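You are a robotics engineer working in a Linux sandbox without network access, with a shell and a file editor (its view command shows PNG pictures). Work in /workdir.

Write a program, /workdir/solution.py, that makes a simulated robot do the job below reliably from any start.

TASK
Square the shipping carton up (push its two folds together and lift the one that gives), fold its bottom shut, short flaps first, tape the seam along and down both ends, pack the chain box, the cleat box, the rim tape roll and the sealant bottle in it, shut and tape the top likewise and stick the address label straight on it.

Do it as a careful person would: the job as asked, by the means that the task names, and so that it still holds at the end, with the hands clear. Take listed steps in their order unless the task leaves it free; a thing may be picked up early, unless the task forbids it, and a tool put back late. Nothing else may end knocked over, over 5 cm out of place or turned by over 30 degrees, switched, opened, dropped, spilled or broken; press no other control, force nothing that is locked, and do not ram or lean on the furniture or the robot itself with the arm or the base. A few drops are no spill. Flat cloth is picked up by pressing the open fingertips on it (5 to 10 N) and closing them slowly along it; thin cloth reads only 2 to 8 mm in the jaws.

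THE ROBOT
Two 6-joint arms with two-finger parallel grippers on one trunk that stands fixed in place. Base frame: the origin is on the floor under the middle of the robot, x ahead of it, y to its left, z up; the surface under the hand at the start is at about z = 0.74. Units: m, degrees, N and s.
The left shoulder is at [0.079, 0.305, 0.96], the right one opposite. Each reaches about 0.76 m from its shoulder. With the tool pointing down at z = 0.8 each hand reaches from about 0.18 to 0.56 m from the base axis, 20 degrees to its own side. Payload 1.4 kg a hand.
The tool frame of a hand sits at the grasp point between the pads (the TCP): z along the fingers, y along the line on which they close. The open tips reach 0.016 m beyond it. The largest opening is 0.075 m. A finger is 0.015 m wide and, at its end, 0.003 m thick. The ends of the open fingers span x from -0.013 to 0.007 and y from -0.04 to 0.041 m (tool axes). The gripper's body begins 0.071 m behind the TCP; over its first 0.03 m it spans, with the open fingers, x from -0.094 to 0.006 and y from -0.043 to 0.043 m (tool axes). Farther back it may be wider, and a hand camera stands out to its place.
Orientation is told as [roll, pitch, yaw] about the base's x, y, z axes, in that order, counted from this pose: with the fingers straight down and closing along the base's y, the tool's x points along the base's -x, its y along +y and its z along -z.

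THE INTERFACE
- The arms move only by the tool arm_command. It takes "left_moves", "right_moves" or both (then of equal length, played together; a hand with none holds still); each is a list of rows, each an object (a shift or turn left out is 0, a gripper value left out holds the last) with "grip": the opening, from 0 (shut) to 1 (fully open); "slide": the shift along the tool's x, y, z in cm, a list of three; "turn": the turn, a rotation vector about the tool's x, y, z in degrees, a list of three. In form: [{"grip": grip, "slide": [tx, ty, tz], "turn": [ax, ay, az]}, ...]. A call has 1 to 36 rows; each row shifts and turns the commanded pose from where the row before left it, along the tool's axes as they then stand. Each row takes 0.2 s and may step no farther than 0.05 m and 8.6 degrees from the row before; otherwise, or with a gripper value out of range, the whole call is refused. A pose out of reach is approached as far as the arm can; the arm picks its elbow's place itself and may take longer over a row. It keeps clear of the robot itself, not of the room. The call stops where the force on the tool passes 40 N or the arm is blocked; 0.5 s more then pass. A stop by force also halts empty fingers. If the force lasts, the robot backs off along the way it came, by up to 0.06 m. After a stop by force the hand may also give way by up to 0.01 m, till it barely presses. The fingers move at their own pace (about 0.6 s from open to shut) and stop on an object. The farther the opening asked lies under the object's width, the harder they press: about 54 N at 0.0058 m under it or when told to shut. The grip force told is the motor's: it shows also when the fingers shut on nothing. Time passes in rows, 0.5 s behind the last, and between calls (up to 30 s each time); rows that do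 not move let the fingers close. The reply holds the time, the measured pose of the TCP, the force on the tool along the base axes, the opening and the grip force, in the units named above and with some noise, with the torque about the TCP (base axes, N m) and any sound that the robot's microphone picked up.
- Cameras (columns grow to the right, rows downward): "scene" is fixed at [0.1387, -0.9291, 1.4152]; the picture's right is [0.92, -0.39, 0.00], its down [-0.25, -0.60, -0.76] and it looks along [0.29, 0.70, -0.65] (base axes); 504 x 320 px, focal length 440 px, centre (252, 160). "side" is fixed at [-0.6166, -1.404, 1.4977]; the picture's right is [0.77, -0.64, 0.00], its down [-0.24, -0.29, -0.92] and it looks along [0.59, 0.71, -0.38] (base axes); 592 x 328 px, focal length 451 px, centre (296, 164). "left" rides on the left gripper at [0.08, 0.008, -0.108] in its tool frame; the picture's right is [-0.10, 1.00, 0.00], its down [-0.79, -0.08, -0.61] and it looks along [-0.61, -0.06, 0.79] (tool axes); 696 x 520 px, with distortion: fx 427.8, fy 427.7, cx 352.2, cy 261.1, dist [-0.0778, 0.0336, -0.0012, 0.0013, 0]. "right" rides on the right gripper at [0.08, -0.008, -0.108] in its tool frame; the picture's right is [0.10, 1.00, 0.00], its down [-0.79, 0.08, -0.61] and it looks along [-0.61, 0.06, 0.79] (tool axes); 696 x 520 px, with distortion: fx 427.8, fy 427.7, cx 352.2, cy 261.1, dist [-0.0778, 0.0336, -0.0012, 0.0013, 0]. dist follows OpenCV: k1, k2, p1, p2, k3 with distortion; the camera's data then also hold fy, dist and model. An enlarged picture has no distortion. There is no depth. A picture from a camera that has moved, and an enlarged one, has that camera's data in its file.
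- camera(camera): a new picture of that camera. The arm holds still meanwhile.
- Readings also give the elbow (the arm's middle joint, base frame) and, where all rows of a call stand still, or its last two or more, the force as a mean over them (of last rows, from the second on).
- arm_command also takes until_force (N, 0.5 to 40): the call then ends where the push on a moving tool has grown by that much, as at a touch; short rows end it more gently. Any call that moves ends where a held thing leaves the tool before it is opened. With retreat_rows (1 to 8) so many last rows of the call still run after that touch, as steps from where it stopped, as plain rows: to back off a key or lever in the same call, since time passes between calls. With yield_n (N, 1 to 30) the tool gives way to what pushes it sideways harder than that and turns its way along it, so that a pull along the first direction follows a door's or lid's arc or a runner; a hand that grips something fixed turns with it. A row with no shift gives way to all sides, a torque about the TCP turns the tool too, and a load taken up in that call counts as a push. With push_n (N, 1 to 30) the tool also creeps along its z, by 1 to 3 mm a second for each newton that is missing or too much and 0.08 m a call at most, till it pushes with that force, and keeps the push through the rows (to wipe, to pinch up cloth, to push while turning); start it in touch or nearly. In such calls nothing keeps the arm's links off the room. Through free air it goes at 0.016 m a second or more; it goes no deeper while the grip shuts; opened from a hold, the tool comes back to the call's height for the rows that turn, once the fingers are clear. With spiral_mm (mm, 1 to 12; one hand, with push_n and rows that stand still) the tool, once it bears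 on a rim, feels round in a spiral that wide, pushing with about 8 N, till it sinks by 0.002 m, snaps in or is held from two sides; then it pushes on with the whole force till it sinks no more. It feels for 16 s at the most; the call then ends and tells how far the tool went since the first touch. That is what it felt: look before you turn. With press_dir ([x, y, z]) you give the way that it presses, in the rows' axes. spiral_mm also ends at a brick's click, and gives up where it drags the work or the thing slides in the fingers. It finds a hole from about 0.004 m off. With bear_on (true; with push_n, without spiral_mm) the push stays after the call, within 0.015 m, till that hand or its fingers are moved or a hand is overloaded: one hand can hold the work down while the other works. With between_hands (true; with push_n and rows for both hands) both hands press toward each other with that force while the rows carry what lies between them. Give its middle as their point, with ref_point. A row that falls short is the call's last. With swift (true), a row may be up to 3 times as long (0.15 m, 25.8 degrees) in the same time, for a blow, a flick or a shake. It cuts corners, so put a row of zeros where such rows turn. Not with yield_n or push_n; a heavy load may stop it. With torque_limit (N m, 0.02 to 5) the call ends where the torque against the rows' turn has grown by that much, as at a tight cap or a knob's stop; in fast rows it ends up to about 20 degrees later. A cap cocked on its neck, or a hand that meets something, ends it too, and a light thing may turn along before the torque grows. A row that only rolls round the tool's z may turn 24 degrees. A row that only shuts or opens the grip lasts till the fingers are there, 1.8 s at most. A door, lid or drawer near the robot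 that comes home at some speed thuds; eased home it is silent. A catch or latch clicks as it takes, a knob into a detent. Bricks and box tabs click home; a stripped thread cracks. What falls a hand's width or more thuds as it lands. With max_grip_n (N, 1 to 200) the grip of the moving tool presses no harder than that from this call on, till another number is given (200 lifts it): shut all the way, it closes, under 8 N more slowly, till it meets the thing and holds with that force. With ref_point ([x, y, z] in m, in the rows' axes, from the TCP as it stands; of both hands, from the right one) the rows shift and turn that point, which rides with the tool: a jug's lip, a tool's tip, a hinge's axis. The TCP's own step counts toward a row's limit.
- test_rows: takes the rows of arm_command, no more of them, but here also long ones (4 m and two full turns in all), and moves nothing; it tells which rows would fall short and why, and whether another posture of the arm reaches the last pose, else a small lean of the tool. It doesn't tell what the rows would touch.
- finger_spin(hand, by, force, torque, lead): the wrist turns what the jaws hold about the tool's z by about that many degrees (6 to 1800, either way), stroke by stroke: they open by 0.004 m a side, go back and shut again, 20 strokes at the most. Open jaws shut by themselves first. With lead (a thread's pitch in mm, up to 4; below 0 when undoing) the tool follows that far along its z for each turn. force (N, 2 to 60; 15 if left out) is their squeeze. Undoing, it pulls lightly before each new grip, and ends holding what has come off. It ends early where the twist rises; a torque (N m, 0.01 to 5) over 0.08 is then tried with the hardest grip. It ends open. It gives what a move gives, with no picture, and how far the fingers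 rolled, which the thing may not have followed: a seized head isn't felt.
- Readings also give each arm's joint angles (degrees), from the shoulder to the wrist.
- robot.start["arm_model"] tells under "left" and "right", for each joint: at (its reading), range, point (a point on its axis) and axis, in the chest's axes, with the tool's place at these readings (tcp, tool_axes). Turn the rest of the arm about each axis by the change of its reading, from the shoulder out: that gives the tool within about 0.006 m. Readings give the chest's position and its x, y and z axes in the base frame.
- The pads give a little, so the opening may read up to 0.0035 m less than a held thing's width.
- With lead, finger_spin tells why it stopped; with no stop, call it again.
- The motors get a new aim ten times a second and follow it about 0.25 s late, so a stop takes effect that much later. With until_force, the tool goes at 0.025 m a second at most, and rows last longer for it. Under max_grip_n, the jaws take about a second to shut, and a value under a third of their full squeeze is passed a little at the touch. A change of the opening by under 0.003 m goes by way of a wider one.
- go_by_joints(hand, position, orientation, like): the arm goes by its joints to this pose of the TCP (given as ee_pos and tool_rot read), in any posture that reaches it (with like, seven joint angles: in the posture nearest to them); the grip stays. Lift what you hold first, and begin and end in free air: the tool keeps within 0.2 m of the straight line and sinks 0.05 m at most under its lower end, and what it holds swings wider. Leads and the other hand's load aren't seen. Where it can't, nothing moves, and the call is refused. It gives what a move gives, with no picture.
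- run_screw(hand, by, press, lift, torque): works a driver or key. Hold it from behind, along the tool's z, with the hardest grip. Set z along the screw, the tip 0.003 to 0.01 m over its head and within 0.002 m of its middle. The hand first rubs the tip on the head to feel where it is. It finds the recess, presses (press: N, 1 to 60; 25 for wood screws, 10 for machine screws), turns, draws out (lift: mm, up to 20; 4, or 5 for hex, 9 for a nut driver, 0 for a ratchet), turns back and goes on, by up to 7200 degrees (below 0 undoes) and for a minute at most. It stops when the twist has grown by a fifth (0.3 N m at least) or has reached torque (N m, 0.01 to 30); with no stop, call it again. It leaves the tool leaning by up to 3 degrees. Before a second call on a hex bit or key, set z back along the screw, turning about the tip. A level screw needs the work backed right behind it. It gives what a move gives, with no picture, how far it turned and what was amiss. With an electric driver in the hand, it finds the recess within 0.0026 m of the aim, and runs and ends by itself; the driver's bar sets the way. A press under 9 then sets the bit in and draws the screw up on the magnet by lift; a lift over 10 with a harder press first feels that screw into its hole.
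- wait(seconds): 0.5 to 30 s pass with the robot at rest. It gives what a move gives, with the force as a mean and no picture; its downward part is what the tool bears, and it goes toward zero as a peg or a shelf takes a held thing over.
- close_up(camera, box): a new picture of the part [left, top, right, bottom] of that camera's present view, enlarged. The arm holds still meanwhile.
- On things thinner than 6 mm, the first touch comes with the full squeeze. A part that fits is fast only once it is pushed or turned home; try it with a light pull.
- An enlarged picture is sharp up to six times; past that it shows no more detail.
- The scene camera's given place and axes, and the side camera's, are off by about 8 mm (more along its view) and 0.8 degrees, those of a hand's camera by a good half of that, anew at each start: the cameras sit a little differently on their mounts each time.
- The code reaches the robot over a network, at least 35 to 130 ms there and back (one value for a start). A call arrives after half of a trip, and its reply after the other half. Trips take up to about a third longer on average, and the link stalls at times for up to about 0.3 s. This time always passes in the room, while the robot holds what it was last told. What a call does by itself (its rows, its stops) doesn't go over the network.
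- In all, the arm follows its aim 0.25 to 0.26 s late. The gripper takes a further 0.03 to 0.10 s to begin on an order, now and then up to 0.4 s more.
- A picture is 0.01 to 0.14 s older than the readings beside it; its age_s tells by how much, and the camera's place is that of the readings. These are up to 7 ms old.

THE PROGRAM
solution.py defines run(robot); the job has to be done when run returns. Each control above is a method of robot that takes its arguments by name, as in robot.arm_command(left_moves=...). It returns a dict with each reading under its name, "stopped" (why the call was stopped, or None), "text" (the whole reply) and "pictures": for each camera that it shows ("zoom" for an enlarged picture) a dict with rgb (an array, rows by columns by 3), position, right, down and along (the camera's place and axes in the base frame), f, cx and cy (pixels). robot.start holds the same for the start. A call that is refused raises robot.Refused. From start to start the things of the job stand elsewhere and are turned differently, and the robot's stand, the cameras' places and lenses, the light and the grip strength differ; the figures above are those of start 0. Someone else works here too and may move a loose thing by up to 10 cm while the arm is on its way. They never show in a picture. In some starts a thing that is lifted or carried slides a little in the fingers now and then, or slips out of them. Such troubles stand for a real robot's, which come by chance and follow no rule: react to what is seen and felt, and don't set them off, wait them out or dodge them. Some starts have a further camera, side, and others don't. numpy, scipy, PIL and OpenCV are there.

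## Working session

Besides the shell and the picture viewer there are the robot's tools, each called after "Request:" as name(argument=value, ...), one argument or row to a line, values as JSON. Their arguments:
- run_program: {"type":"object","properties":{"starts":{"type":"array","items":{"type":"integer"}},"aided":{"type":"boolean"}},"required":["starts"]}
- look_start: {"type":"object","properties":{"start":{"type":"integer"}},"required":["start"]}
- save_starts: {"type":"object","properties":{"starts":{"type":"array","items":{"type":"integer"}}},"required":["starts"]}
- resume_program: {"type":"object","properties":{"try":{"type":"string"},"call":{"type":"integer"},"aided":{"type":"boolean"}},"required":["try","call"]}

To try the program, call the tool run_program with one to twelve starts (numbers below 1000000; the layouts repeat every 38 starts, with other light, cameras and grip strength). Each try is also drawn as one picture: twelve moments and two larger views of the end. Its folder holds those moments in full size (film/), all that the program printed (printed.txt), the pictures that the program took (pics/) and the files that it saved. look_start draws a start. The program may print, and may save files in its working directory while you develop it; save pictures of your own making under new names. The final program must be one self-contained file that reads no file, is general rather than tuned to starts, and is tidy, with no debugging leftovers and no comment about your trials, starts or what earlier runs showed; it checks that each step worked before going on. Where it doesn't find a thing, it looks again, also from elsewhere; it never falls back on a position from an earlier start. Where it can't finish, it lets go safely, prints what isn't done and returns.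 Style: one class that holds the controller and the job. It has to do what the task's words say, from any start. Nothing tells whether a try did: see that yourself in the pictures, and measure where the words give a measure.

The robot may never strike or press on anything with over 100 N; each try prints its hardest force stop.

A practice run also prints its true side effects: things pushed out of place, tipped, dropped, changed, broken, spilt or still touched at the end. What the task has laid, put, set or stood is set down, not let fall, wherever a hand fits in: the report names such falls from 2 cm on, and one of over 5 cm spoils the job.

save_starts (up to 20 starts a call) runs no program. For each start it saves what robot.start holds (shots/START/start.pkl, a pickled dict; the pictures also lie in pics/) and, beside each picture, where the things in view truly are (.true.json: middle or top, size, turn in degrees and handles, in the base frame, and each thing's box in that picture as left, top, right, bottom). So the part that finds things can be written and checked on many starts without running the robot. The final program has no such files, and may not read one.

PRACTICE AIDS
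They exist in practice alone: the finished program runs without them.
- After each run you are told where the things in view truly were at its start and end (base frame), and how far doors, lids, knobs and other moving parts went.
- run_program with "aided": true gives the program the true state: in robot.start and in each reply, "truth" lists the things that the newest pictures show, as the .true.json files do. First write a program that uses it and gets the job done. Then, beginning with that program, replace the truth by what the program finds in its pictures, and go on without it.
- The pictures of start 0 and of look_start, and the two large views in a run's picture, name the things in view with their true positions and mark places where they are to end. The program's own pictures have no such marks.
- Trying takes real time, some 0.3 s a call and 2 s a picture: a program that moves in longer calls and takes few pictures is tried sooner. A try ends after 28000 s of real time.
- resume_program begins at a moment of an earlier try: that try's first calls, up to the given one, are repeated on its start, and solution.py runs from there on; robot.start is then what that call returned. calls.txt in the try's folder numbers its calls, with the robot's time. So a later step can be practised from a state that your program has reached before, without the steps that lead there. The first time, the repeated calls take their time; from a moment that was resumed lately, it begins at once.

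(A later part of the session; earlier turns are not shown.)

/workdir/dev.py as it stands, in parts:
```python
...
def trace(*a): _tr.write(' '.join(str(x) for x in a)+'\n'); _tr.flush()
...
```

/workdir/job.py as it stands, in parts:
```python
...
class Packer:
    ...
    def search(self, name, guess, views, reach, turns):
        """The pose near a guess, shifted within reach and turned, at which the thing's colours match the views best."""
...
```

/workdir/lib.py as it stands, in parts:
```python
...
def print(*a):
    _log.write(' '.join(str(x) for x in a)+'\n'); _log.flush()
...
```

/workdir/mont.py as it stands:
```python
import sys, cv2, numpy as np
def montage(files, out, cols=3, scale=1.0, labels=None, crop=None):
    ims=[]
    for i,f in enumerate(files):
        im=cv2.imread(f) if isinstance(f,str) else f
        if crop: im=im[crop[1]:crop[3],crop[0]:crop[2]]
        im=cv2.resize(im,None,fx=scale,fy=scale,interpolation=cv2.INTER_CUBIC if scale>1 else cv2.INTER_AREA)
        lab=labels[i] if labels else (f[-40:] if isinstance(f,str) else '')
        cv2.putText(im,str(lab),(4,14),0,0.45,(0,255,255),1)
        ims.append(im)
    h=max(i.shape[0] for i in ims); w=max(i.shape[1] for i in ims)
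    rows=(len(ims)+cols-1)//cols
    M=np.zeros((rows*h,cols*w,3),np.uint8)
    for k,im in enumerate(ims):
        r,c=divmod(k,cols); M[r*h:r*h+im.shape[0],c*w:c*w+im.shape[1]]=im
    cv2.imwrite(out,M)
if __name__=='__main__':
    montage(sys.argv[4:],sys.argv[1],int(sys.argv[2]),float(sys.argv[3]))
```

Request:
run_program(
  starts=[39,40,41,43,44,45,46,47,48,49,51,55],
  aided=true,
)

```text
start 39: the program ran to its end; ended at 1515 s after 720 calls; force stops 2, the hardest at 40 N; side effects: none; picture: runs/074_start39/film.png
truly, at the start (base frame, m): shipping carton middle [0.395, -0.124, 0.742], turned -103.0 degrees; chain box middle [0.446, 0.257, 0.754], turned -17.0 degrees; shipping carton inside top [0.349, -0.114, 0.818], turned -103.0 degrees; cleat box middle [0.333, 0.089, 0.753], turned 171.0 degrees; rim tape roll middle [0.503, 0.022, 0.753], turned 55.0 degrees; sealant bottle middle [0.414, 0.034, 0.777], turned 6.0 degrees; address label middle [0.602, 0.159, 0.815], turned -106.0 degrees; shipping carton left bottom flap middle [0.316, -0.076, 0.748], turned to 0.0 degrees (shut 90.0, open 0.0); shipping carton front bottom flap middle [0.306, -0.104, 0.742], turned to 0.0 degrees (shut 90.0, open 0.0); shipping carton left wall middle [0.402, -0.095, 0.748], turned to 2.0 degrees (shut 90.0, open 0.0); shipping carton back bottom flap middle [0.273, -0.25, 0.751], turned to 0.0 degrees (shut 90.0, open 0.0); shipping carton back wall middle [0.362, -0.27, 0.751], turned to 178.0 degrees (shut 90.0, open 0.0); pad pin middle [0.415, 0.399, 0.766], turned 14.0 degrees; shipping carton right bottom flap middle [0.27, -0.281, 0.744], turned to -0.0 degrees (shut 90.0, open 0.0); shipping carton right wall middle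 [0.356, -0.3, 0.744], turned to 2.0 degrees (shut 90.0, open 0.0); shipping carton left top flap middle [0.487, -0.114, 0.748], turned to 0.0 degrees (shut 90.0, open 0.0)
truly, at the end (base frame, m): shipping carton middle [0.344, -0.221, 0.869], turned -42.0 degrees; chain box middle [0.446, 0.257, 0.754], turned -17.0 degrees; shipping carton inside top [0.396, -0.165, 0.916], turned -42.0 degrees; cleat box middle [0.289, 0.118, 0.753], turned 120.0 degrees; rim tape roll middle [0.366, 0.177, 0.753], turned 10.0 degrees; sealant bottle middle [0.448, 0.117, 0.777], turned 21.0 degrees; address label middle [0.602, 0.159, 0.815], turned -106.0 degrees; red tape gun middle [0.456, -0.518, 0.769], turned 17.0 degrees; shipping carton front bottom flap middle [0.37, -0.193, 0.922], turned to 90.4 degrees (shut 90.0, open 0.0); shipping carton front top flap middle [0.345, -0.221, 0.778], turned to 1.5 degrees (shut 90.0, open 0.0); shipping carton right bottom flap middle [0.45, -0.212, 0.916], turned to 92.6 degrees (shut 90.0, open 0.0); shipping carton right wall middle [0.477, -0.238, 0.869], turned to 87.9 degrees (shut 90.0, open 0.0)
truly, parts that move: shipping carton left bottom flap turns from 90 (shut) to 0 (open) degrees: 0 at the start, 0 to 154.7 on the way, 93.4 at the end; shipping carton front bottom flap turns from 90 (shut) to 0 (open) degrees: 0 at the start, -3.3 to 90.4 on the way, 90.4 at the end; shipping carton left wall turns from 90 (shut) to 0 (open) degrees: 2 at the start, 2 to 135 on the way, 87.9 at the end; shipping carton back bottom flap turns from 90 (shut) to 0 (open) degrees: 0 at the start, -20.9 to 90.4 on the way, 90.4 at the end; shipping carton back wall turns from 90 (shut) to 0 (open) degrees: 178 at the start, 45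 to 178 on the way, 92.1 at the end; shipping carton right bottom flap turns from 90 (shut) to 0 (open) degrees: -0 at the start, -0 to 153.7 on the way, 92.6 at the end; shipping carton right wall turns from 90 (shut) to 0 (open) degrees: 2 at the start, 2 to 135 on the way, 87.9 at the end; shipping carton left top flap turns from 90 (shut) to 0 (open) degrees: 0 at the start, -0.4 to 0 on the way, -0.2 at the end

start 40: the program ran to its end; ended at 2153 s after 994 calls; force stops 0; side effects: none; picture: runs/074_start40/film.png
truly, at the start (base frame, m): shipping carton middle [0.458, -0.077, 0.742], turned -105.0 degrees; chain box middle [0.48, 0.33, 0.754], turned 11.0 degrees; shipping carton inside top [0.413, -0.065, 0.818], turned -105.0 degrees; cleat box middle [0.442, 0.234, 0.753], turned 80.0 degrees; rim tape roll middle [0.315, 0.262, 0.753], turned 127.0 degrees; sealant bottle middle [0.494, 0.08, 0.777], turned 80.0 degrees; address label middle [0.54, 0.21, 0.815], turned -90.0 degrees; shipping carton front bottom flap middle [0.37, -0.054, 0.742], turned to 0.0 degrees (shut 90.0, open 0.0); shipping carton left bottom flap middle [0.381, -0.025, 0.748], turned to 0.0 degrees (shut 90.0, open 0.0); shipping carton back bottom flap middle [0.332, -0.199, 0.751], turned to 0.0 degrees (shut 90.0, open 0.0); shipping carton right bottom flap middle [0.329, -0.229, 0.744], turned to -0.0 degrees (shut 90.0, open 0.0); shipping carton left wall middle [0.466, -0.047, 0.748], turned to 2.0 degrees (shut 90.0, open 0.0); shipping carton back wall middle [0.421, -0.222, 0.751], turned to 178.0 degrees (shut 90.0, open 0.0); shipping carton right wall middle [0.413, -0.251, 0.744], turned to 2.0 degrees (shut 90.0, open 0.0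); pad pin middle [0.415, 0.448, 0.766], turned 14.0 degrees; label feeder middle [0.566, 0.21, 0.777], turned -90.0 degrees
truly, at the end (base frame, m): shipping carton middle [0.462, -0.109, 0.795], turned -47.0 degrees; chain box middle [0.447, -0.183, 0.761], turned -43.0 degrees; shipping carton inside top [0.406, -0.161, 0.748], turned -47.0 degrees; cleat box middle [0.378, -0.109, 0.76], turned -62.0 degrees; rim tape roll middle [0.417, -0.157, 0.788], turned 6.0 degrees; sealant bottle middle [0.38, -0.204, 0.78], turned 158.0 degrees; address label middle [0.437, -0.142, 0.85], turned -138.0 degrees; pad pin middle [0.415, 0.448, 0.766], turned 14.0 degrees
truly, parts that move: shipping carton front bottom flap turns from 90 (shut) to 0 (open) degrees: 0 at the start, -5.2 to 90.4 on the way, 90 at the end; shipping carton left bottom flap turns from 90 (shut) to 0 (open) degrees: 0 at the start, 0 to 152.8 on the way, 89.7 at the end; shipping carton back bottom flap turns from 90 (shut) to 0 (open) degrees: 0 at the start, -21.3 to 90.4 on the way, 90 at the end; shipping carton right bottom flap turns from 90 (shut) to 0 (open) degrees: -0 at the start, -0 to 153.9 on the way, 89.7 at the end; shipping carton left wall turns from 90 (shut) to 0 (open) degrees: 2 at the start, 2 to 135 on the way, 87.6 at the end; shipping carton back wall turns from 90 (shut) to 0 (open) degrees: 178 at the start, 45 to 178 on the way, 92.4 at the end; shipping carton right wall turns from 90 (shut) to 0 (open) degrees: 2 at the start, 2 to 135 on the way, 87.6 at the end; shipping carton left top flap turns from 90 (shut) to 0 (open) degrees: 0 at the start, 0 to 155.6 on the way, 93.9 at the end

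start 41: the program ran to its end; ended at 1705 s after 755 calls; force stops 0; side effects: none; picture: runs/074_start41/film.png
truly, at the start (base frame, m): shipping carton middle [0.473, -0.172, 0.742], turned -99.0 degrees; chain box middle [0.42, 0.273, 0.754], turned 142.0 degrees; shipping carton inside top [0.426, -0.165, 0.818], turned -99.0 degrees; cleat box middle [0.412, 0.083, 0.753], turned 111.0 degrees; rim tape roll middle [0.528, 0.127, 0.753], turned -80.0 degrees; sealant bottle middle [0.615, 0.271, 0.777], turned 111.0 degrees; address label middle [0.637, 0.163, 0.815], turned -114.0 degrees; shipping carton left bottom flap middle [0.391, -0.129, 0.748], turned to 0.0 degrees (shut 90.0, open 0.0); shipping carton front bottom flap middle [0.383, -0.158, 0.742], turned to 0.0 degrees (shut 90.0, open 0.0); pad pin middle [0.465, 0.398, 0.766], turned 14.0 degrees; shipping carton left wall middle [0.477, -0.142, 0.748], turned to 2.0 degrees (shut 90.0, open 0.0); shipping carton back bottom flap middle [0.36, -0.306, 0.751], turned to 0.0 degrees (shut 90.0, open 0.0); transport wedge middle [0.535, 0.394, 0.779], turned -90.0 degrees; pin board middle [0.5, 0.395, 0.754], turned -90.0 degrees; shipping carton back wall middle [0.45, -0.32, 0.751], turned to 178.0 degrees (shut 90.0, open 0.0); pad board middle [0.5, 0.665, 0.752], turned -90.0 degrees
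truly, at the end (base frame, m): shipping carton middle [0.465, -0.102, 0.795], turned -45.0 degrees; chain box middle [0.451, -0.179, 0.761], turned -43.0 degrees; shipping carton inside top [0.41, -0.156, 0.748], turned -45.0 degrees; cleat box middle [0.381, -0.102, 0.76], turned 120.0 degrees; rim tape roll middle [0.424, -0.154, 0.789], turned 164.0 degrees; sealant bottle middle [0.615, 0.271, 0.777], turned 111.0 degrees; address label middle [0.637, 0.163, 0.815], turned -114.0 degrees
truly, parts that move: shipping carton left bottom flap turns from 90 (shut) to 0 (open) degrees: 0 at the start, 0 to 154.1 on the way, 89.9 at the end; shipping carton front bottom flap turns from 90 (shut) to 0 (open) degrees: 0 at the start, -1.5 to 90.4 on the way, 90.2 at the end; shipping carton left wall turns from 90 (shut) to 0 (open) degrees: 2 at the start, 2 to 135 on the way, 88.1 at the end; shipping carton back bottom flap turns from 90 (shut) to 0 (open) degrees: 0 at the start, -23 to 90.4 on the way, 90.2 at the end; shipping carton back wall turns from 90 (shut) to 0 (open) degrees: 178 at the start, 45 to 178 on the way, 91.9 at the end; shipping carton left top flap turns from 90 (shut) to 0 (open) degrees: 0 at the start, 0 to 0.1 on the way, 0.1 at the end; shipping carton front top flap turns from 90 (shut) to 0 (open) degrees: 0 at the start, -22.5 to 9.6 on the way, -1.2 at the end; shipping carton back top flap turns from 90 (shut) to 0 (open) degrees: 0 at the start, -0.3 to 3.6 on the way, 1 at the end

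start 43: the program ran to its end; ended at 1256 s after 584 calls; force stops 0; side effects: none; picture: runs/074_start43/film.png
truly, at the start (base frame, m): shipping carton middle [0.394, -0.129, 0.742], turned -114.0 degrees; chain box middle [0.323, 0.235, 0.754], turned -5.0 degrees; shipping carton inside top [0.351, -0.11, 0.818], turned -114.0 degrees; cleat box middle [0.383, 0.074, 0.753], turned -21.0 degrees; rim tape roll middle [0.506, 0.028, 0.753], turned -94.0 degrees; sealant bottle middle [0.287, 0.109, 0.777], turned 4.0 degrees; address label middle [0.524, 0.183, 0.815], turned -114.0 degrees; shipping carton left bottom flap middle [0.326, -0.066, 0.748], turned to 0.0 degrees (shut 90.0, open 0.0); shipping carton front bottom flap middle [0.311, -0.092, 0.742], turned to 0.0 degrees (shut 90.0, open 0.0); shipping carton left wall middle [0.406, -0.102, 0.748], turned to 2.0 degrees (shut 90.0, open 0.0); pad pin middle [0.365, 0.399, 0.766], turned 14.0 degrees; shipping carton back bottom flap middle [0.25, -0.229, 0.751], turned to 0.0 degrees (shut 90.0, open 0.0); shipping carton back wall middle [0.333, -0.266, 0.751], turned to 178.0 degrees (shut 90.0, open 0.0); transport wedge middle [0.435, 0.394, 0.779], turned -90.0 degrees; shipping carton right bottom flap middle [0.241, -0.258, 0.744], turned to -0.0 degrees (shut 90.0, open 0.0); pin board middle [0.4, 0.395, 0.754], turned -90.0 degrees
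truly, at the end (base frame, m): shipping carton middle [0.331, -0.207, 0.869], turned -45.0 degrees; chain box middle [0.323, 0.235, 0.754], turned -5.0 degrees; shipping carton inside top [0.385, -0.152, 0.916], turned -45.0 degrees; cleat box middle [0.396, 0.122, 0.753], turned -30.0 degrees; rim tape roll middle [0.234, 0.022, 0.753], turned -124.0 degrees; sealant bottle middle [0.277, 0.124, 0.777], turned 36.0 degrees; address label middle [0.524, 0.183, 0.815], turned -114.0 degrees; red tape gun middle [0.408, -0.524, 0.769], turned 14.0 degrees; shipping carton front bottom flap middle [0.358, -0.179, 0.922], turned to 90.4 degrees (shut 90.0, open 0.0); shipping carton right bottom flap middle [0.437, -0.201, 0.916], turned to 92.8 degrees (shut 90.0, open 0.0); shipping carton front top flap middle [0.332, -0.206, 0.778], turned to 1.9 degrees (shut 90.0, open 0.0); shipping carton right wall middle [0.463, -0.228, 0.869], turned to 88.2 degrees (shut 90.0, open 0.0); shipping carton right top flap middle [0.463, -0.229, 0.782], turned to -0.0 degrees (shut 90.0, open 0.0); shipping carton left bottom flap middle [0.337, -0.106, 0.916], turned to 93.4 degrees (shut 90.0, open 0.0); pad board middle [0.4, 0.665, 0.752], turned -90.0 degrees; shipping carton back bottom flap middle [0.416, -0.128, 0.922], turned to 90.4 degrees (shut 90.0, open 0.0)
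truly, parts that move: shipping carton left bottom flap turns from 90 (shut) to 0 (open) degrees: 0 at the start, 0 to 154.5 on the way, 93.4 at the end; shipping carton front bottom flap turns from 90 (shut) to 0 (open) degrees: 0 at the start, -1.5 to 90.4 on the way, 90.4 at the end; shipping carton left wall turns from 90 (shut) to 0 (open) degrees: 2 at the start, 2 to 135 on the way, 88.2 at the end; shipping carton back bottom flap turns from 90 (shut) to 0 (open) degrees: 0 at the start, -20.8 to 90.4 on the way, 90.4 at the end; shipping carton back wall turns from 90 (shut) to 0 (open) degrees: 178 at the start, 45 to 178 on the way, 91.8 at the end; shipping carton right bottom flap turns from 90 (shut) to 0 (open) degrees: -0 at the start, -0 to 153.9 on the way, 92.8 at the end; shipping carton left top flap turns from 90 (shut) to 0 (open) degrees: 0 at the start, 0 to 1.5 on the way, 1.2 at the end; shipping carton right wall turns from 90 (shut) to 0 (open) degrees: 2 at the start, 2 to 135 on the way, 88.2 at the end

start 44: the program ran to its end; ended at 1326 s after 568 calls; force stops 0; side effects: none; picture: runs/074_start44/film.png
truly, at the start (base frame, m): shipping carton middle [0.441, -0.191, 0.742], turned -87.0 degrees; chain box middle [0.404, 0.207, 0.754], turned -177.0 degrees; shipping carton inside top [0.394, -0.193, 0.818], turned -87.0 degrees; cleat box middle [0.367, 0.125, 0.753], turned 5.0 degrees; rim tape roll middle [0.354, 0.022, 0.753], turned -43.0 degrees; sealant bottle middle [0.282, 0.171, 0.777], turned 57.0 degrees; address label middle [0.558, 0.165, 0.815], turned -118.0 degrees; shipping carton left bottom flap middle [0.352, -0.165, 0.748], turned to 0.0 degrees (shut 90.0, open 0.0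); shipping carton front bottom flap middle [0.35, -0.195, 0.742], turned to 0.0 degrees (shut 90.0, open 0.0); shipping carton left wall middle [0.439, -0.16, 0.748], turned to 2.0 degrees (shut 90.0, open 0.0); pad pin middle [0.415, 0.348, 0.766], turned 14.0 degrees; shipping carton left top flap middle [0.527, -0.156, 0.748], turned to 0.0 degrees (shut 90.0, open 0.0); transport wedge middle [0.485, 0.344, 0.779], turned -90.0 degrees; shipping carton back bottom flap middle [0.357, -0.345, 0.751], turned to 0.0 degrees (shut 90.0, open 0.0); pin board middle [0.45, 0.345, 0.754], turned -90.0 degrees; label feeder middle [0.58, 0.153, 0.777], turned -118.0 degrees
truly, at the end (base frame, m): shipping carton middle [0.348, -0.224, 0.869], turned -43.0 degrees; chain box middle [0.404, 0.207, 0.754], turned -177.0 degrees; shipping carton inside top [0.4, -0.168, 0.916], turned -43.0 degrees; cleat box middle [0.367, 0.125, 0.753], turned 5.0 degrees; rim tape roll middle [0.287, 0.256, 0.753], turned 17.0 degrees; sealant bottle middle [0.282, 0.171, 0.777], turned 57.0 degrees; address label middle [0.558, 0.165, 0.815], turned -118.0 degrees; red tape gun middle [0.458, -0.575, 0.769], turned 12.0 degrees; shipping carton front top flap middle [0.349, -0.223, 0.778], turned to 2.1 degrees (shut 90.0, open 0.0); shipping carton front bottom flap middle [0.374, -0.196, 0.922], turned to 90.4 degrees (shut 90.0, open 0.0); shipping carton right wall middle [0.481, -0.242, 0.869], turned to 87.6 degrees (shut 90.0, open 0.0); shipping carton right bottom flap middle [0.454, -0.215, 0.916], turned to 92.9 degrees (shut 90.0, open 0.0)
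truly, parts that move: shipping carton left bottom flap turns from 90 (shut) to 0 (open) degrees: 0 at the start, 0 to 154.4 on the way, 93.2 at the end; shipping carton front bottom flap turns from 90 (shut) to 0 (open) degrees: 0 at the start, -3.2 to 90.4 on the way, 90.4 at the end; shipping carton left wall turns from 90 (shut) to 0 (open) degrees: 2 at the start, 2 to 135 on the way, 87.6 at the end; shipping carton left top flap turns from 90 (shut) to 0 (open) degrees: 0 at the start, 0 to 0 on the way, 0 at the end; shipping carton back bottom flap turns from 90 (shut) to 0 (open) degrees: 0 at the start, -21.2 to 90.4 on the way, 90.4 at the end; shipping carton front top flap turns from 90 (shut) to 0 (open) degrees: 0 at the start, -0.1 to 2.6 on the way, 2.1 at the end; shipping carton back wall turns from 90 (shut) to 0 (open) degrees: 178 at the start, 45 to 178 on the way, 92.4 at the end; shipping carton right bottom flap turns from 90 (shut) to 0 (open) degrees: -0 at the start, -0 to 154.1 on the way, 92.9 at the end

start 45: the program ran to its end; ended at 2262 s after 1056 calls; force stops 0; side effects: none; picture: runs/074_start45/film.png
truly, at the start (base frame, m): shipping carton middle [0.473, -0.26, 0.742], turned -95.0 degrees; chain box middle [0.376, 0.187, 0.754], turned -97.0 degrees; shipping carton inside top [0.426, -0.256, 0.818], turned -95.0 degrees; cleat box middle [0.431, -0.006, 0.753], turned 154.0 degrees; rim tape roll middle [0.473, 0.115, 0.753], turned -44.0 degrees; sealant bottle middle [0.5, -0.091, 0.777], turned 159.0 degrees; address label middle [0.593, -0.004, 0.815], turned -89.0 degrees; shipping carton left bottom flap middle [0.389, -0.222, 0.748], turned to 0.0 degrees (shut 90.0, open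 0.0); shipping carton front bottom flap middle [0.382, -0.252, 0.742], turned to 0.0 degrees (shut 90.0, open 0.0); shipping carton back bottom flap middle [0.369, -0.401, 0.751], turned to 0.0 degrees (shut 90.0, open 0.0); shipping carton left wall middle [0.476, -0.23, 0.748], turned to 2.0 degrees (shut 90.0, open 0.0); pad pin middle [0.465, 0.299, 0.766], turned 14.0 degrees; shipping carton right bottom flap middle [0.371, -0.431, 0.744], turned to -0.0 degrees (shut 90.0, open 0.0); shipping carton back wall middle [0.46, -0.409, 0.751], turned to 178.0 degrees (shut 90.0, open 0.0); transport wedge middle [0.535, 0.294, 0.779], turned -90.0 degrees; pin board middle [0.5, 0.295, 0.754], turned -90.0 degrees
truly, at the end (base frame, m): shipping carton middle [0.46, -0.104, 0.795], turned -44.0 degrees; chain box middle [0.453, -0.179, 0.761], turned 139.0 degrees; shipping carton inside top [0.407, -0.159, 0.748], turned -44.0 degrees; cleat box middle [0.379, -0.109, 0.76], turned -59.0 degrees; rim tape roll middle [0.422, -0.155, 0.788], turned 64.0 degrees; sealant bottle middle [0.387, -0.2, 0.78], turned -85.0 degrees; address label middle [0.539, 0.175, 0.74], turned 121.0 degrees
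truly, parts that move: shipping carton left bottom flap turns from 90 (shut) to 0 (open) degrees: 0 at the start, 0 to 151.9 on the way, 89.7 at the end; shipping carton front bottom flap turns from 90 (shut) to 0 (open) degrees: 0 at the start, 0 to 90.4 on the way, 90 at the end; shipping carton back bottom flap turns from 90 (shut) to 0 (open) degrees: 0 at the start, -27.2 to 90.4 on the way, 90 at the end; shipping carton left wall turns from 90 (shut) to 0 (open) degrees: 2 at the start, 2 to 135 on the way, 87.4 at the end; shipping carton right bottom flap turns from 90 (shut) to 0 (open) degrees: -0 at the start, -0 to 152.5 on the way, 89.7 at the end; shipping carton back wall turns from 90 (shut) to 0 (open) degrees: 178 at the start, 45 to 178 on the way, 92.6 at the end; shipping carton right wall turns from 90 (shut) to 0 (open) degrees: 2 at the start, 2 to 135 on the way, 87.4 at the end; shipping carton left top flap turns from 90 (shut) to 0 (open) degrees: 0 at the start, 0 to 154.6 on the way, 93.4 at the end

start 46: the program ran to its end; ended at 1787 s after 849 calls; force stops 0; side effects: rim tape roll was let fall 2 cm into its place; picture: runs/074_start46/film.png
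truly, at the start (base frame, m): shipping carton middle [0.521, -0.163, 0.742], turned -109.0 degrees; chain box middle [0.585, 0.161, 0.754], turned -153.0 degrees; shipping carton inside top [0.477, -0.148, 0.818], turned -109.0 degrees; cleat box middle [0.575, 0.282, 0.753], turned -98.0 degrees; rim tape roll middle [0.575, 0.038, 0.753], turned 7.0 degrees; sealant bottle middle [0.431, 0.017, 0.777], turned -101.0 degrees; address label middle [0.715, 0.129, 0.815], turned -83.0 degrees; shipping carton back bottom flap middle [0.387, -0.276, 0.751], turned to 0.0 degrees (shut 90.0, open 0.0); shipping carton front bottom flap middle [0.435, -0.134, 0.742], turned to 0.0 degrees (shut 90.0, open 0.0); shipping carton left bottom flap middle [0.448, -0.107, 0.748], turned to 0.0 degrees (shut 90.0, open 0.0); shipping carton right bottom flap middle [0.38, -0.306, 0.744], turned to -0.0 degrees (shut 90.0, open 0.0); shipping carton back wall middle [0.473, -0.305, 0.751], turned to 178.0 degrees (shut 90.0, open 0.0); pad pin middle [0.515, 0.398, 0.766], turned 14.0 degrees; shipping carton left wall middle [0.531, -0.135, 0.748], turned to 2.0 degrees (shut 90.0, open 0.0); shipping carton right wall middle [0.463, -0.334, 0.744], turned to 2.0 degrees (shut 90.0, open 0.0); pin board middle [0.55, 0.395, 0.754], turned -90.0 degrees
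truly, at the end (base frame, m): shipping carton middle [0.462, -0.103, 0.795], turned -45.0 degrees; chain box middle [0.445, -0.179, 0.761], turned -41.0 degrees; shipping carton inside top [0.407, -0.157, 0.748], turned -45.0 degrees; cleat box middle [0.375, -0.108, 0.76], turned -60.0 degrees; rim tape roll middle [0.42, -0.152, 0.788], turned -38.0 degrees; sealant bottle middle [0.382, -0.199, 0.78], turned -50.0 degrees; address label middle [0.438, -0.133, 0.85], turned -135.0 degrees
truly, parts that move: shipping carton back bottom flap turns from 90 (shut) to 0 (open) degrees: 0 at the start, -21.8 to 90.4 on the way, 90 at the end; shipping carton front bottom flap turns from 90 (shut) to 0 (open) degrees: 0 at the start, -3.9 to 90.4 on the way, 90 at the end; shipping carton left bottom flap turns from 90 (shut) to 0 (open) degrees: 0 at the start, 0 to 154.2 on the way, 89.7 at the end; shipping carton right bottom flap turns from 90 (shut) to 0 (open) degrees: -0 at the start, -0 to 154.2 on the way, 89.7 at the end; shipping carton back wall turns from 90 (shut) to 0 (open) degrees: 178 at the start, 45 to 178 on the way, 92.5 at the end; shipping carton left wall turns from 90 (shut) to 0 (open) degrees: 2 at the start, 2 to 135 on the way, 87.5 at the end; shipping carton right wall turns from 90 (shut) to 0 (open) degrees: 2 at the start, 2 to 135 on the way, 87.5 at the end; shipping carton back top flap turns from 90 (shut) to 0 (open) degrees: 0 at the start, -0.3 to 90.4 on the way, 89.8 at the end

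start 47: the program ran to its end; ended at 2318 s after 1113 calls; force stops 0; side effects: none; picture: runs/074_start47/film.png
truly, at the start (base frame, m): shipping carton middle [0.48, -0.177, 0.742], turned -104.0 degrees; chain box middle [0.375, 0.105, 0.754], turned 80.0 degrees; shipping carton inside top [0.434, -0.166, 0.818], turned -104.0 degrees; cleat box middle [0.484, 0.169, 0.753], turned -144.0 degrees; rim tape roll middle [0.448, -0.016, 0.753], turned 89.0 degrees; sealant bottle middle [0.326, -0.065, 0.777], turned 171.0 degrees; address label middle [0.541, 0.026, 0.815], turned -76.0 degrees; shipping carton back bottom flap middle [0.354, -0.3, 0.751], turned to 0.0 degrees (shut 90.0, open 0.0); shipping carton right bottom flap middle [0.35, -0.33, 0.744], turned to -0.0 degrees (shut 90.0, open 0.0); shipping carton front bottom flap middle [0.391, -0.155, 0.742], turned to 0.0 degrees (shut 90.0, open 0.0); shipping carton left bottom flap middle [0.403, -0.126, 0.748], turned to 0.0 degrees (shut 90.0, open 0.0); shipping carton back wall middle [0.442, -0.322, 0.751], turned to 178.0 degrees (shut 90.0, open 0.0); shipping carton right wall middle [0.435, -0.352, 0.744], turned to 2.0 degrees (shut 90.0, open 0.0); shipping carton left wall middle [0.487, -0.148, 0.748], turned to 2.0 degrees (shut 90.0, open 0.0); pad pin middle [0.465, 0.298, 0.766], turned 14.0 degrees; label feeder middle [0.567, 0.032, 0.777], turned -76.0 degrees
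truly, at the end (base frame, m): shipping carton middle [0.451, -0.121, 0.795], turned -45.0 degrees; chain box middle [0.439, -0.194, 0.761], turned 139.0 degrees; shipping carton inside top [0.396, -0.175, 0.748], turned -45.0 degrees; cleat box middle [0.366, -0.121, 0.76], turned 122.0 degrees; rim tape roll middle [0.411, -0.17, 0.788], turned 12.0 degrees; sealant bottle middle [0.376, -0.214, 0.78], turned 101.0 degrees; address label middle [0.421, -0.15, 0.85], turned -135.0 degrees
truly, parts that move: shipping carton back bottom flap turns from 90 (shut) to 0 (open) degrees: 0 at the start, -23.5 to 90.4 on the way, 90 at the end; shipping carton right bottom flap turns from 90 (shut) to 0 (open) degrees: -0 at the start, -0 to 153.6 on the way, 89.7 at the end; shipping carton front bottom flap turns from 90 (shut) to 0 (open) degrees: 0 at the start, 0 to 90.4 on the way, 90 at the end; shipping carton left bottom flap turns from 90 (shut) to 0 (open) degrees: 0 at the start, 0 to 154.7 on the way, 89.7 at the end; shipping carton back wall turns from 90 (shut) to 0 (open) degrees: 178 at the start, 45 to 178 on the way, 92.6 at the end; shipping carton right wall turns from 90 (shut) to 0 (open) degrees: 2 at the start, 2 to 135 on the way, 87.4 at the end; shipping carton left wall turns from 90 (shut) to 0 (open) degrees: 2 at the start, 2 to 135 on the way, 87.4 at the end; shipping carton back top flap turns from 90 (shut) to 0 (open) degrees: 0 at the start, -0.9 to 90.4 on the way, 89.6 at the end

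start 48: the program ran to its end; ended at 2617 s after 1168 calls; force stops 0; side effects: none; picture: runs/074_start48/film.png
truly, at the start (base frame, m): shipping carton middle [0.465, -0.165, 0.742], turned -90.0 degrees; chain box middle [0.32, 0.016, 0.754], turned -93.0 degrees; shipping carton inside top [0.418, -0.165, 0.818], turned -90.0 degrees; cleat box middle [0.499, -0.002, 0.753], turned -91.0 degrees; rim tape roll middle [0.281, 0.138, 0.753], turned 92.0 degrees; sealant bottle middle [0.377, 0.242, 0.777], turned 80.0 degrees; address label middle [0.54, 0.11, 0.815], turned -90.0 degrees; shipping carton front bottom flap middle [0.374, -0.165, 0.742], turned to 0.0 degrees (shut 90.0, open 0.0); shipping carton left bottom flap middle [0.378, -0.135, 0.748], turned to 0.0 degrees (shut 90.0, open 0.0); shipping carton back bottom flap middle [0.374, -0.315, 0.751], turned to 0.0 degrees (shut 90.0, open 0.0); shipping carton left wall middle [0.465, -0.135, 0.748], turned to 2.0 degrees (shut 90.0, open 0.0); shipping carton right bottom flap middle [0.378, -0.345, 0.744], turned to -0.0 degrees (shut 90.0, open 0.0); shipping carton back wall middle [0.465, -0.315, 0.751], turned to 178.0 degrees (shut 90.0, open 0.0); shipping carton right wall middle [0.465, -0.345, 0.744], turned to 2.0 degrees (shut 90.0, open 0.0); pad pin middle [0.415, 0.348, 0.766], turned 14.0 degrees; shipping carton left top flap middle [0.552, -0.135, 0.748], turned to 0.0 degrees (shut 90.0, open 0.0)
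truly, at the end (base frame, m): shipping carton middle [0.46, -0.099, 0.795], turned -45.0 degrees; chain box middle [0.446, -0.176, 0.761], turned -42.0 degrees; shipping carton inside top [0.406, -0.153, 0.748], turned -45.0 degrees; cleat box middle [0.377, -0.101, 0.76], turned 120.0 degrees; rim tape roll middle [0.417, -0.148, 0.788], turned -85.0 degrees; sealant bottle middle [0.381, -0.196, 0.78], turned -33.0 degrees; address label middle [0.441, -0.136, 0.85], turned -136.0 degrees
truly, parts that move: shipping carton front bottom flap turns from 90 (shut) to 0 (open) degrees: 0 at the start, 0 to 90.4 on the way, 90 at the end; shipping carton left bottom flap turns from 90 (shut) to 0 (open) degrees: 0 at the start, 0 to 153.3 on the way, 89.7 at the end; shipping carton back bottom flap turns from 90 (shut) to 0 (open) degrees: 0 at the start, -22.9 to 90.4 on the way, 90 at the end; shipping carton left wall turns from 90 (shut) to 0 (open) degrees: 2 at the start, 2 to 135 on the way, 87.5 at the end; shipping carton right bottom flap turns from 90 (shut) to 0 (open) degrees: -0 at the start, -0 to 153.2 on the way, 89.7 at the end; shipping carton back wall turns from 90 (shut) to 0 (open) degrees: 178 at the start, 45 to 178 on the way, 92.5 at the end; shipping carton right wall turns from 90 (shut) to 0 (open) degrees: 2 at the start, 2 to 135 on the way, 87.5 at the end; shipping carton left top flap turns from 90 (shut) to 0 (open) degrees: 0 at the start, 0 to 154.5 on the way, 93.3 at the end

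start 49: the program ran to its end; ended at 2214 s after 1039 calls; force stops 0; side effects: rim tape roll was let fall 2 cm into its place; picture: runs/074_start49/film.png
truly, at the start (base frame, m): shipping carton middle [0.401, -0.127, 0.742], turned -95.0 degrees; chain box middle [0.295, 0.11, 0.754], turned 170.0 degrees; shipping carton inside top [0.354, -0.122, 0.818], turned -95.0 degrees; cleat box middle [0.328, 0.208, 0.753], turned -10.0 degrees; rim tape roll middle [0.46, 0.035, 0.753], turned 179.0 degrees; sealant bottle middle [0.24, 0.034, 0.777], turned -155.0 degrees; address label middle [0.506, 0.151, 0.815], turned -89.0 degrees; shipping carton left bottom flap middle [0.317, -0.089, 0.748], turned to 0.0 degrees (shut 90.0, open 0.0); shipping carton front bottom flap middle [0.31, -0.118, 0.742], turned to 0.0 degrees (shut 90.0, open 0.0); shipping carton left wall middle [0.404, -0.097, 0.748], turned to 2.0 degrees (shut 90.0, open 0.0); shipping carton back bottom flap middle [0.296, -0.268, 0.751], turned to 0.0 degrees (shut 90.0, open 0.0); label feeder middle [0.532, 0.151, 0.777], turned -89.0 degrees; shipping carton back wall middle [0.387, -0.276, 0.751], turned to 178.0 degrees (shut 90.0, open 0.0); shipping carton right bottom flap middle [0.297, -0.298, 0.744], turned to -0.0 degrees (shut 90.0, open 0.0); shipping carton right wall middle [0.384, -0.306, 0.744], turned to 2.0 degrees (shut 90.0, open 0.0); shipping carton left top flap middle [0.491, -0.105, 0.748], turned to 0.0 degrees (shut 90.0, open 0.0)
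truly, at the end (base frame, m): shipping carton middle [0.457, -0.098, 0.795], turned -46.0 degrees; chain box middle [0.441, -0.174, 0.761], turned 138.0 degrees; shipping carton inside top [0.402, -0.152, 0.748], turned -46.0 degrees; cleat box middle [0.37, -0.105, 0.76], turned -61.0 degrees; rim tape roll middle [0.411, -0.151, 0.788], turned 91.0 degrees; sealant bottle middle [0.376, -0.193, 0.78], turned 54.0 degrees; address label middle [0.43, -0.133, 0.85], turned -135.0 degrees; pad board middle [0.4, 0.615, 0.752], turned -90.0 degrees
truly, parts that move: shipping carton left bottom flap turns from 90 (shut) to 0 (open) degrees: 0 at the start, 0 to 153.9 on the way, 89.7 at the end; shipping carton front bottom flap turns from 90 (shut) to 0 (open) degrees: 0 at the start, -3.2 to 90.4 on the way, 90 at the end; shipping carton left wall turns from 90 (shut) to 0 (open) degrees: 2 at the start, 2 to 135 on the way, 87.4 at the end; shipping carton back bottom flap turns from 90 (shut) to 0 (open) degrees: 0 at the start, -20.9 to 90.4 on the way, 90 at the end; shipping carton back wall turns from 90 (shut) to 0 (open) degrees: 178 at the start, 45 to 178 on the way, 92.6 at the end; shipping carton right bottom flap turns from 90 (shut) to 0 (open) degrees: -0 at the start, -0 to 153 on the way, 89.7 at the end; shipping carton right wall turns from 90 (shut) to 0 (open) degrees: 2 at the start, 2 to 135 on the way, 87.4 at the end; shipping carton left top flap turns from 90 (shut) to 0 (open) degrees: 0 at the start, 0 to 154 on the way, 93 at the end

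start 51: the program ran to its end; ended at 1990 s after 918 calls; force stops 0; side effects: none; picture: runs/074_start51/film.png
truly, at the start (base frame, m): shipping carton middle [0.474, -0.215, 0.742], turned -115.0 degrees; chain box middle [0.369, 0.238, 0.754], turned -171.0 degrees; shipping carton inside top [0.431, -0.195, 0.818], turned -115.0 degrees; cleat box middle [0.368, 0.129, 0.753], turned -12.0 degrees; rim tape roll middle [0.582, 0.047, 0.753], turned -43.0 degrees; sealant bottle middle [0.343, -0.016, 0.777], turned -173.0 degrees; address label middle [0.492, 0.197, 0.815], turned -104.0 degrees; pad pin middle [0.415, 0.349, 0.766], turned 14.0 degrees; transport wedge middle [0.485, 0.344, 0.779], turned -90.0 degrees; pin board middle [0.45, 0.345, 0.754], turned -90.0 degrees; shipping carton left bottom flap middle [0.407, -0.151, 0.748], turned to 0.0 degrees (shut 90.0, open 0.0); shipping carton front bottom flap middle [0.391, -0.177, 0.742], turned to 0.0 degrees (shut 90.0, open 0.0); shipping carton back bottom flap middle [0.328, -0.313, 0.751], turned to 0.0 degrees (shut 90.0, open 0.0); shipping carton right bottom flap middle [0.319, -0.342, 0.744], turned to -0.0 degrees (shut 90.0, open 0.0); shipping carton left wall middle [0.486, -0.187, 0.748], turned to 2.0 degrees (shut 90.0, open 0.0); pad board middle [0.45, 0.615, 0.752], turned -90.0 degrees
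truly, at the end (base frame, m): shipping carton middle [0.46, -0.101, 0.795], turned -46.0 degrees; chain box middle [0.449, -0.18, 0.761], turned 138.0 degrees; shipping carton inside top [0.404, -0.154, 0.748], turned -46.0 degrees; cleat box middle [0.379, -0.104, 0.76], turned -61.0 degrees; rim tape roll middle [0.42, -0.151, 0.788], turned 3.0 degrees; sealant bottle middle [0.381, -0.196, 0.78], turned 122.0 degrees; address label middle [0.439, -0.134, 0.85], turned -137.0 degrees
truly, parts that move: shipping carton left bottom flap turns from 90 (shut) to 0 (open) degrees: 0 at the start, 0 to 154.6 on the way, 89.7 at the end; shipping carton front bottom flap turns from 90 (shut) to 0 (open) degrees: 0 at the start, -1.5 to 90.4 on the way, 90 at the end; shipping carton back bottom flap turns from 90 (shut) to 0 (open) degrees: 0 at the start, -21.3 to 90.4 on the way, 90 at the end; shipping carton right bottom flap turns from 90 (shut) to 0 (open) degrees: -0 at the start, -0 to 153.6 on the way, 89.7 at the end; shipping carton left wall turns from 90 (shut) to 0 (open) degrees: 2 at the start, 2 to 135 on the way, 87.4 at the end; shipping carton back wall turns from 90 (shut) to 0 (open) degrees: 178 at the start, 45 to 178 on the way, 92.6 at the end; shipping carton right wall turns from 90 (shut) to 0 (open) degrees: 2 at the start, 2 to 135 on the way, 87.4 at the end; shipping carton left top flap turns from 90 (shut) to 0 (open) degrees: 0 at the start, 0 to 154.8 on the way, 93.5 at the end

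start 55: the program ran to its end; ended at 553 s after 259 calls; force stops 0; side effects: none; picture: runs/074_start55/film.png
truly, at the start (base frame, m): shipping carton middle [0.499, -0.32, 0.742], turned -103.0 degrees; chain box middle [0.367, 0.07, 0.754], turned -138.0 degrees; shipping carton inside top [0.454, -0.309, 0.818], turned -103.0 degrees; cleat box middle [0.433, -0.158, 0.753], turned 171.0 degrees; rim tape roll middle [0.491, 0.095, 0.753], turned 119.0 degrees; sealant bottle middle [0.569, -0.105, 0.777], turned -32.0 degrees; address label middle [0.597, 0.064, 0.815], turned -74.0 degrees; shipping carton left bottom flap middle [0.421, -0.271, 0.748], turned to 0.0 degrees (shut 90.0, open 0.0); shipping carton front bottom flap middle [0.411, -0.299, 0.742], turned to 0.0 degrees (shut 90.0, open 0.0); pad board middle [0.5, 0.515, 0.752], turned -90.0 degrees; transport wedge middle [0.535, 0.244, 0.779], turned -90.0 degrees; pin board middle [0.5, 0.245, 0.754], turned -90.0 degrees; shipping carton back bottom flap middle [0.376, -0.445, 0.751], turned to 0.0 degrees (shut 90.0, open 0.0); shipping carton left wall middle [0.506, -0.291, 0.748], turned to 2.0 degrees (shut 90.0, open 0.0); shipping carton right bottom flap middle [0.373, -0.475, 0.744], turned to -0.0 degrees (shut 90.0, open 0.0); shipping carton back wall middle [0.465, -0.466, 0.751], turned to 178.0 degrees (shut 90.0, open 0.0)
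truly, at the end (base frame, m): shipping carton middle [0.51, -0.311, 0.742], turned -103.0 degrees; chain box middle [0.377, 0.159, 0.754], turned 90.0 degrees; shipping carton inside top [0.464, -0.301, 0.818], turned -103.0 degrees; cleat box middle [0.36, 0.281, 0.753], turned -177.0 degrees; rim tape roll middle [0.491, 0.095, 0.753], turned 119.0 degrees; sealant bottle middle [0.594, -0.078, 0.777], turned -2.0 degrees; address label middle [0.597, 0.064, 0.815], turned -74.0 degrees; shipping carton right bottom flap middle [0.384, -0.467, 0.744], turned to -0.0 degrees (shut 90.0, open 0.0); shipping carton back bottom flap middle [0.387, -0.437, 0.751], turned to 0.0 degrees (shut 90.0, open 0.0)
truly, parts that move: shipping carton left bottom flap turns from 90 (shut) to 0 (open) degrees: 0 at the start, 0 to 0 on the way, 0 at the end; shipping carton front bottom flap turns from 90 (shut) to 0 (open) degrees: 0 at the start, 0 to 0 on the way, 0 at the end; shipping carton back bottom flap turns from 90 (shut) to 0 (open) degrees: 0 at the start, 0 to 0 on the way, 0 at the end; shipping carton left wall turns from 90 (shut) to 0 (open) degrees: 2 at the start, 2 to 2 on the way, 2 at the end; shipping carton right bottom flap turns from 90 (shut) to 0 (open) degrees: -0 at the start, -0 to -0 on the way, -0 at the end; shipping carton back wall turns from 90 (shut) to 0 (open) degrees: 178 at the start, 178 to 178 on the way, 178 at the end; shipping carton right wall turns from 90 (shut) to 0 (open) degrees: 2 at the start, 2 to 2 on the way, 2 at the end; shipping carton left top flap turns from 90 (shut) to 0 (open) degrees: 0 at the start, 0 to 0 on the way, 0 at the end
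```

```bash
cd /workdir; for s in 39 40 41 43 44 45 46 47 48 49 51 55; do echo "-- $s: $(grep -h 'Trying\|Error\|LET_GO\|Not done\|gave\|packed' runs/074_start$s/log.txt | sed 's/Trying to //; s/the arms stopped: stopped in//; s/; the comm.*//; s/(the readings.*//' | uniq -c | sed 's/^ *1 //; s/^ *//' | cut -c1-110 | paste -sd'|')"; done
```

```text
-- 39: square the carton up:  row 4 (left hand): the force on the tool passed its limit at 40 N |square the carton up:  row 6 (left hand): the force on the tool passed its limit at 40 N |square the carton up: the carton does not open|4 tape the bottom: the tape gun is caught|gave up
-- 40: tape the bottom: the tape gun is caught|pack the chain box:  row 2 (left hand): the held thing left the tool|pack the cleat box: the cleat box is not where it was|tape the top: the tape gun is caught|The carton is packed, taped and labelled.
-- 41: tape the bottom:  row 7 (right hand): the held thing left the tool|tape the bottom: the tape gun is caught|pack the rim tape roll: the rim tape roll is not to be found|pack the rim tape roll: the rim tape roll is not in the jaws as it should be|2 pack the rim tape roll: the rim tape roll is not to be found|gave up
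-- 43: make room:  row 6 (left hand): the held thing left the tool|square the carton up: the carton does not open|4 tape the bottom: the tape gun is caught|gave up
-- 44: 4 tape the bottom: the tape gun is caught|gave up
-- 45: tape the bottom: the tape gun is caught|pack the cleat box: the cleat box is not where it was|stick the label on: the label is not on the carton|stick the label on: the address label is not where it was|stick the label on: the address label is not to be found|stick the label on: the address label is not where it was|gave up
-- 46: The carton is packed, taped and labelled.
-- 47: pack the sealant bottle: something is in the way of the sealant bottle|pack the sealant bottle:  row 1 (right hand): the held thing left the tool|tape the top: the tape gun is caught|stick the label on: the label is not on the carton|The carton is packed, taped and labelled.
-- 48: make room: the chain box is not in the jaws as it should be|2 tape the bottom: the tape gun is caught|tape the top: the tape gun is caught|stick the label on: the label is not on the carton|The carton is packed, taped and labelled.
-- 49: tape the bottom: the arms stopped: the jaws are empty|tape the bottom: the tape has torn|pack the sealant bottle:  row 5 (left hand): the held thing left the tool|tape the top: the tape gun is caught|The carton is packed, taped and labelled.
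-- 51: tape the top: the tape gun is caught|The carton is packed, taped and labelled.
-- 55: square the carton up:  row 21 (left hand): the arm was blocked (hand on something outside)|3 square the carton up:  row 24 (left hand): the arm was blocked (hand on something outside)|gave up
```

```bash
cd /workdir; for s in 39 40 41 43 44 45 47 48 49 51; do grep -B2 "TROUBLE.*lay_strip.*lead" runs/074_start$s/trace.txt | grep -v "^--" | head -3 | sed "s/TROUBLE.*lay_strip/T/; s/^ */$s /" | cut -c1-120; done; grep -h "sight" runs/074_*/log.txt | awk '{print $4,$6,$7,$9,$10,$12,$14,$16}' | paste -sd'|' | cut -c1-1800
```

```text
39 [454] roller goal [114 -3 -4] read [105 -6 6] true [108 -9 7] F [-6 2 -2]  rip
39 [455] roller goal [107 -1 -25] read [46 -32 15] true [51 -36 13] F [0 0 -1]  snap
39 !! T:1694', 'take_round:1668', 'stroke:1653', 'roll:1645', 'lead:1635']
40 [263] roller goal [-101 -18 10] read [-104 -20 10] true [-101 -18 15] F [0 0 0] 
40 [264] roller goal [-101 -17 6] read [-118 -55 -26] true [-116 -55 -23] F [3 0 -1]  rip
40 !! T:1687', 'take_round:1668', 'stroke:1653', 'roll:1647', 'lead:1635']
41 [316] roller goal [119 11 0] read [119 8 0] true [126 5 -3] F [-2 3 -1] 
41 [317] roller goal [113 10 -1] read [66 -16 27] true [71 -17 24] F [-2 1 0]  rip snap
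41 !! T:1694', 'take_round:1668', 'stroke:1653', 'roll:1645', 'lead:1635']
43 [373] roller goal [-99 -2 8] read [-116 -6 6] true [-115 -12 5] F [1 0 -6]  rip
43 [374] roller goal [-73 1 10] read [-118 -37 -18] true [-120 -43 -16] F [5 0 0] 
43 !! T:1687', 'take_round:1668', 'stroke:1653', 'roll:1647', 'lead:1635']
44 [310] roller goal [119 2 -5] read [121 2 -6] true [127 -2 -4] F [-2 3 -2] 
44 [311] roller goal [115 2 -5] read [61 -28 26] true [66 -32 29] F [-3 3 -1]  rip snap
44 !! T:1694', 'take_round:1668', 'stroke:1653', 'roll:1645', 'lead:1635']
45 [295] roller goal [-104 2 13] read [-103 5 13] true [-103 -5 15] F [0 0 1] 
45 [296] roller goal [-103 2 10] read [-118 -29 -24] true [-116 -39 -22] F [3 0 0] 
45 !! T:1687', 'take_round:1668', 'stroke:1653', 'roll:1647', 'lead:1635']
47 [874] roller goal [-99 -3 9] read [-106 -2 14] true [-105 -5 15] F [0 1 -8]  rip
47 [875] roller goal [-79 -4 14] read [-120 -39 -12] true [-122 -41 -7] F [4 -1 0] 
47 !! T:1687', 'take_round:1668', 'stroke:1653', 'roll:1647', 'lead:1635']
48 [340] roller goal [118 -1 -5] read [115 3 11] true [115 -2 10] F [-6 0 -4]  rip
48 [341] roller goal [115 -3 -30] read [53 -37 13] true [54 -42 14] F [0 -1 -2]  snap
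48 !! T:1694', 'take_round:1668', 'stroke:1653', 'roll:1645', 'lead:1635']
49 [865] roller goal [-98 -4 11] read [-107 4 20] true [-105 0 16] F [0 0 -1] 
49 [866] roller goal [-97 -5 6] read [-124 -37 -17] true [-121 -41 -23] F [4 -1 -1]  rip
49 !! T:1687', 'take_round:1668', 'stroke:1653', 'roll:1647', 'lead:1635']
51 [738] roller goal [-97 -4 13] read [-101 -10 14] true [-103 -11 17] F [0 1 -1] 
51 [739] roller goal [-96 -3 9] read [-118 -42 -16] true [-123 -43 -15] F [3 0 -2] 
51 !! T:1687', 'take_round:1668', 'stroke:1653', 'roll:1647', 'lead:1635']
1.00 [5, 29] [-4, 13] -7 0.24 -2|1.00 [2, 27] [-2, 13] -5 0.01 0|1.00 [7, 30] [-7, 10] -4 0.01 0|0.95 [-2, 44] [3, -3] -4 0.01 0|0.89 [21, 47] [-19, -7] -7 0.18 -4|0.93 [5, 47] [-6, -7] -5 0.16 -1|0.95 [7, 49] [-7, -8] -6 0.17 -3|0.97 [15, 27] [-15, 13] -5 0.21 -3|0.97 [-6, 43] [6, -2] -6 0.27 3|0.96 [1, 44] [0, -1] -3 0.01 0|0.93 [0, 45] [0, -4] -8 0.17 -1|0.94 [-4, 45] [3, -3] -4 0.18 2|0.93 [1, 44] [-1, -3] -5 0.15 -2|0.93 [-3, 45] [4, -5] -4 0.18 2|0.94 [-1, 46] [2, -5] -8 0.28 0|0.94 [-1, 44] [2, -3] -5 0.01 0|0.95 [-4, 46] [3, -5] -5 0.01 0|0.94 [-4, 43] [4, -2] -5 0.01 0|0.95 [-5, 43] [5, -3] -9 0.16 -3|0.94 [-7, 41] [6, -3] -8 0.33 -2|0.96 [-10, 42] [9, -3] -7 0.10 0|0.96 [0, 45] [1, -3] -6 0.29 -1|0.95 [3, 44] [-3, -3] -6 0.27 -2|0.93 [7, 50] [-7, -10] -7 0.20 -2|0.95 [3, 46] [-3, -5] -5 0.20 -2|0.90 [17, 45] [-18, -5] -3 0.17 -1|0.95 [1, 42] [-1, -2] -7 0.16 -2|0.95 [4, 42] [-3, -1] -3 0.01 0|0.95 [6, 41] [-4, -1] -3 0.01 0|0.95 [-1, 43] [1, -3] -6 0.20 0|0.96 [-2, 42] [1, -1] -3 0.26 -1|1.00 [-21, 26] [19, 14] -5 0.16 4|0.95 [9, 42] [-8, -1] -2 0.05 0|0.95 [0, 41] [2, 0] -4 0.13 3|0.96 [-4, 37] [3, 2] -1 0.16 3|0.93 [1, 44] [-1, -3] -9 0.15 0|0.91 [8, 42] [-8, -3] -8 0.26 -3|0.92 [8, 44] [-7, -4] -7 0.27 -3
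```

```bash
cd /workdir; cat > tmp/cn.py <<'E'
import re,glob,sys
for f in sorted(glob.glob(f'runs/{sys.argv[1]}_*/trace.txt')):
    rows=[]
    for l in open(f):
        m=re.search(r'\[(\d+)\] roller goal \[(.*?)\] read \[(.*?)\] true \[(.*?)\] F \[(.*?)\] (.*)',l)
        if m: rows.append((int(m[1]),*[list(map(int,m[k].split())) for k in (2,3,4,5)],m[6]))
        elif 'TROUBLE' in l or ' sight ' in l: rows.append(None)
    out=[]; last=None
    for i,r in enumerate(rows):
        if r is None: last=None; continue
        F=r[4]; t=r[3]; face='N' if F[0]>=4 and t[0]<-105 else 'T' if F[2]<=-4 and abs(F[0])<4 else 'F' if F[0]<=-3 and t[0]>100 else None
        if not face: continue
        if last and last[0]+face in('NT','TF'):
            a=last[1]; s=(2-a[2],t[0]+106) if face=='T' else (106-a[0],2-t[2])
            nxt=[x for x in rows[i+1:i+3] if x]
            out.append('%s%d+%d%s'%(face,*s,'r' if 'rip' in r[5] else '(r)' if any('rip' in x[5] for x in nxt) else '-'))
        last=(face,t)
    print(f.split('/')[1][9:],*out)
E
python3 tmp/cn.py 074; python3 mont.py tmp/m.png 6 0.8 $(ls runs/074_start39/sight*.png | head -4) runs/074_start49/sight*.png runs/074_start41/sight*.png
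```

```text
39 T19+55- F6+-5r T-11+57(r) T-7+50(r) T8+4r
40 T11+3r F8+8r T-8+51- F0+6r
41 T9+6r T9+6r F7+4r
43 T11+-9r
44 T9+5r T9+3r T7+4r T10+5r F6+-5r
45 T7+3r F8+1r T8+2r F10+7r
46 T11+4r F7+6r T10+5r F7+5r
47 T12+6r F2+3r T8+1r T9+4r F1+-12-
48 T11+5r F8+-8r T9+5r T8+5r F7+3r T8+5r F10+5r
49 T-11+53- T9+3r F9+7r T9+3r F13+8r
51 T10+7r F5+-4r T7+3r F10+4r
55
```

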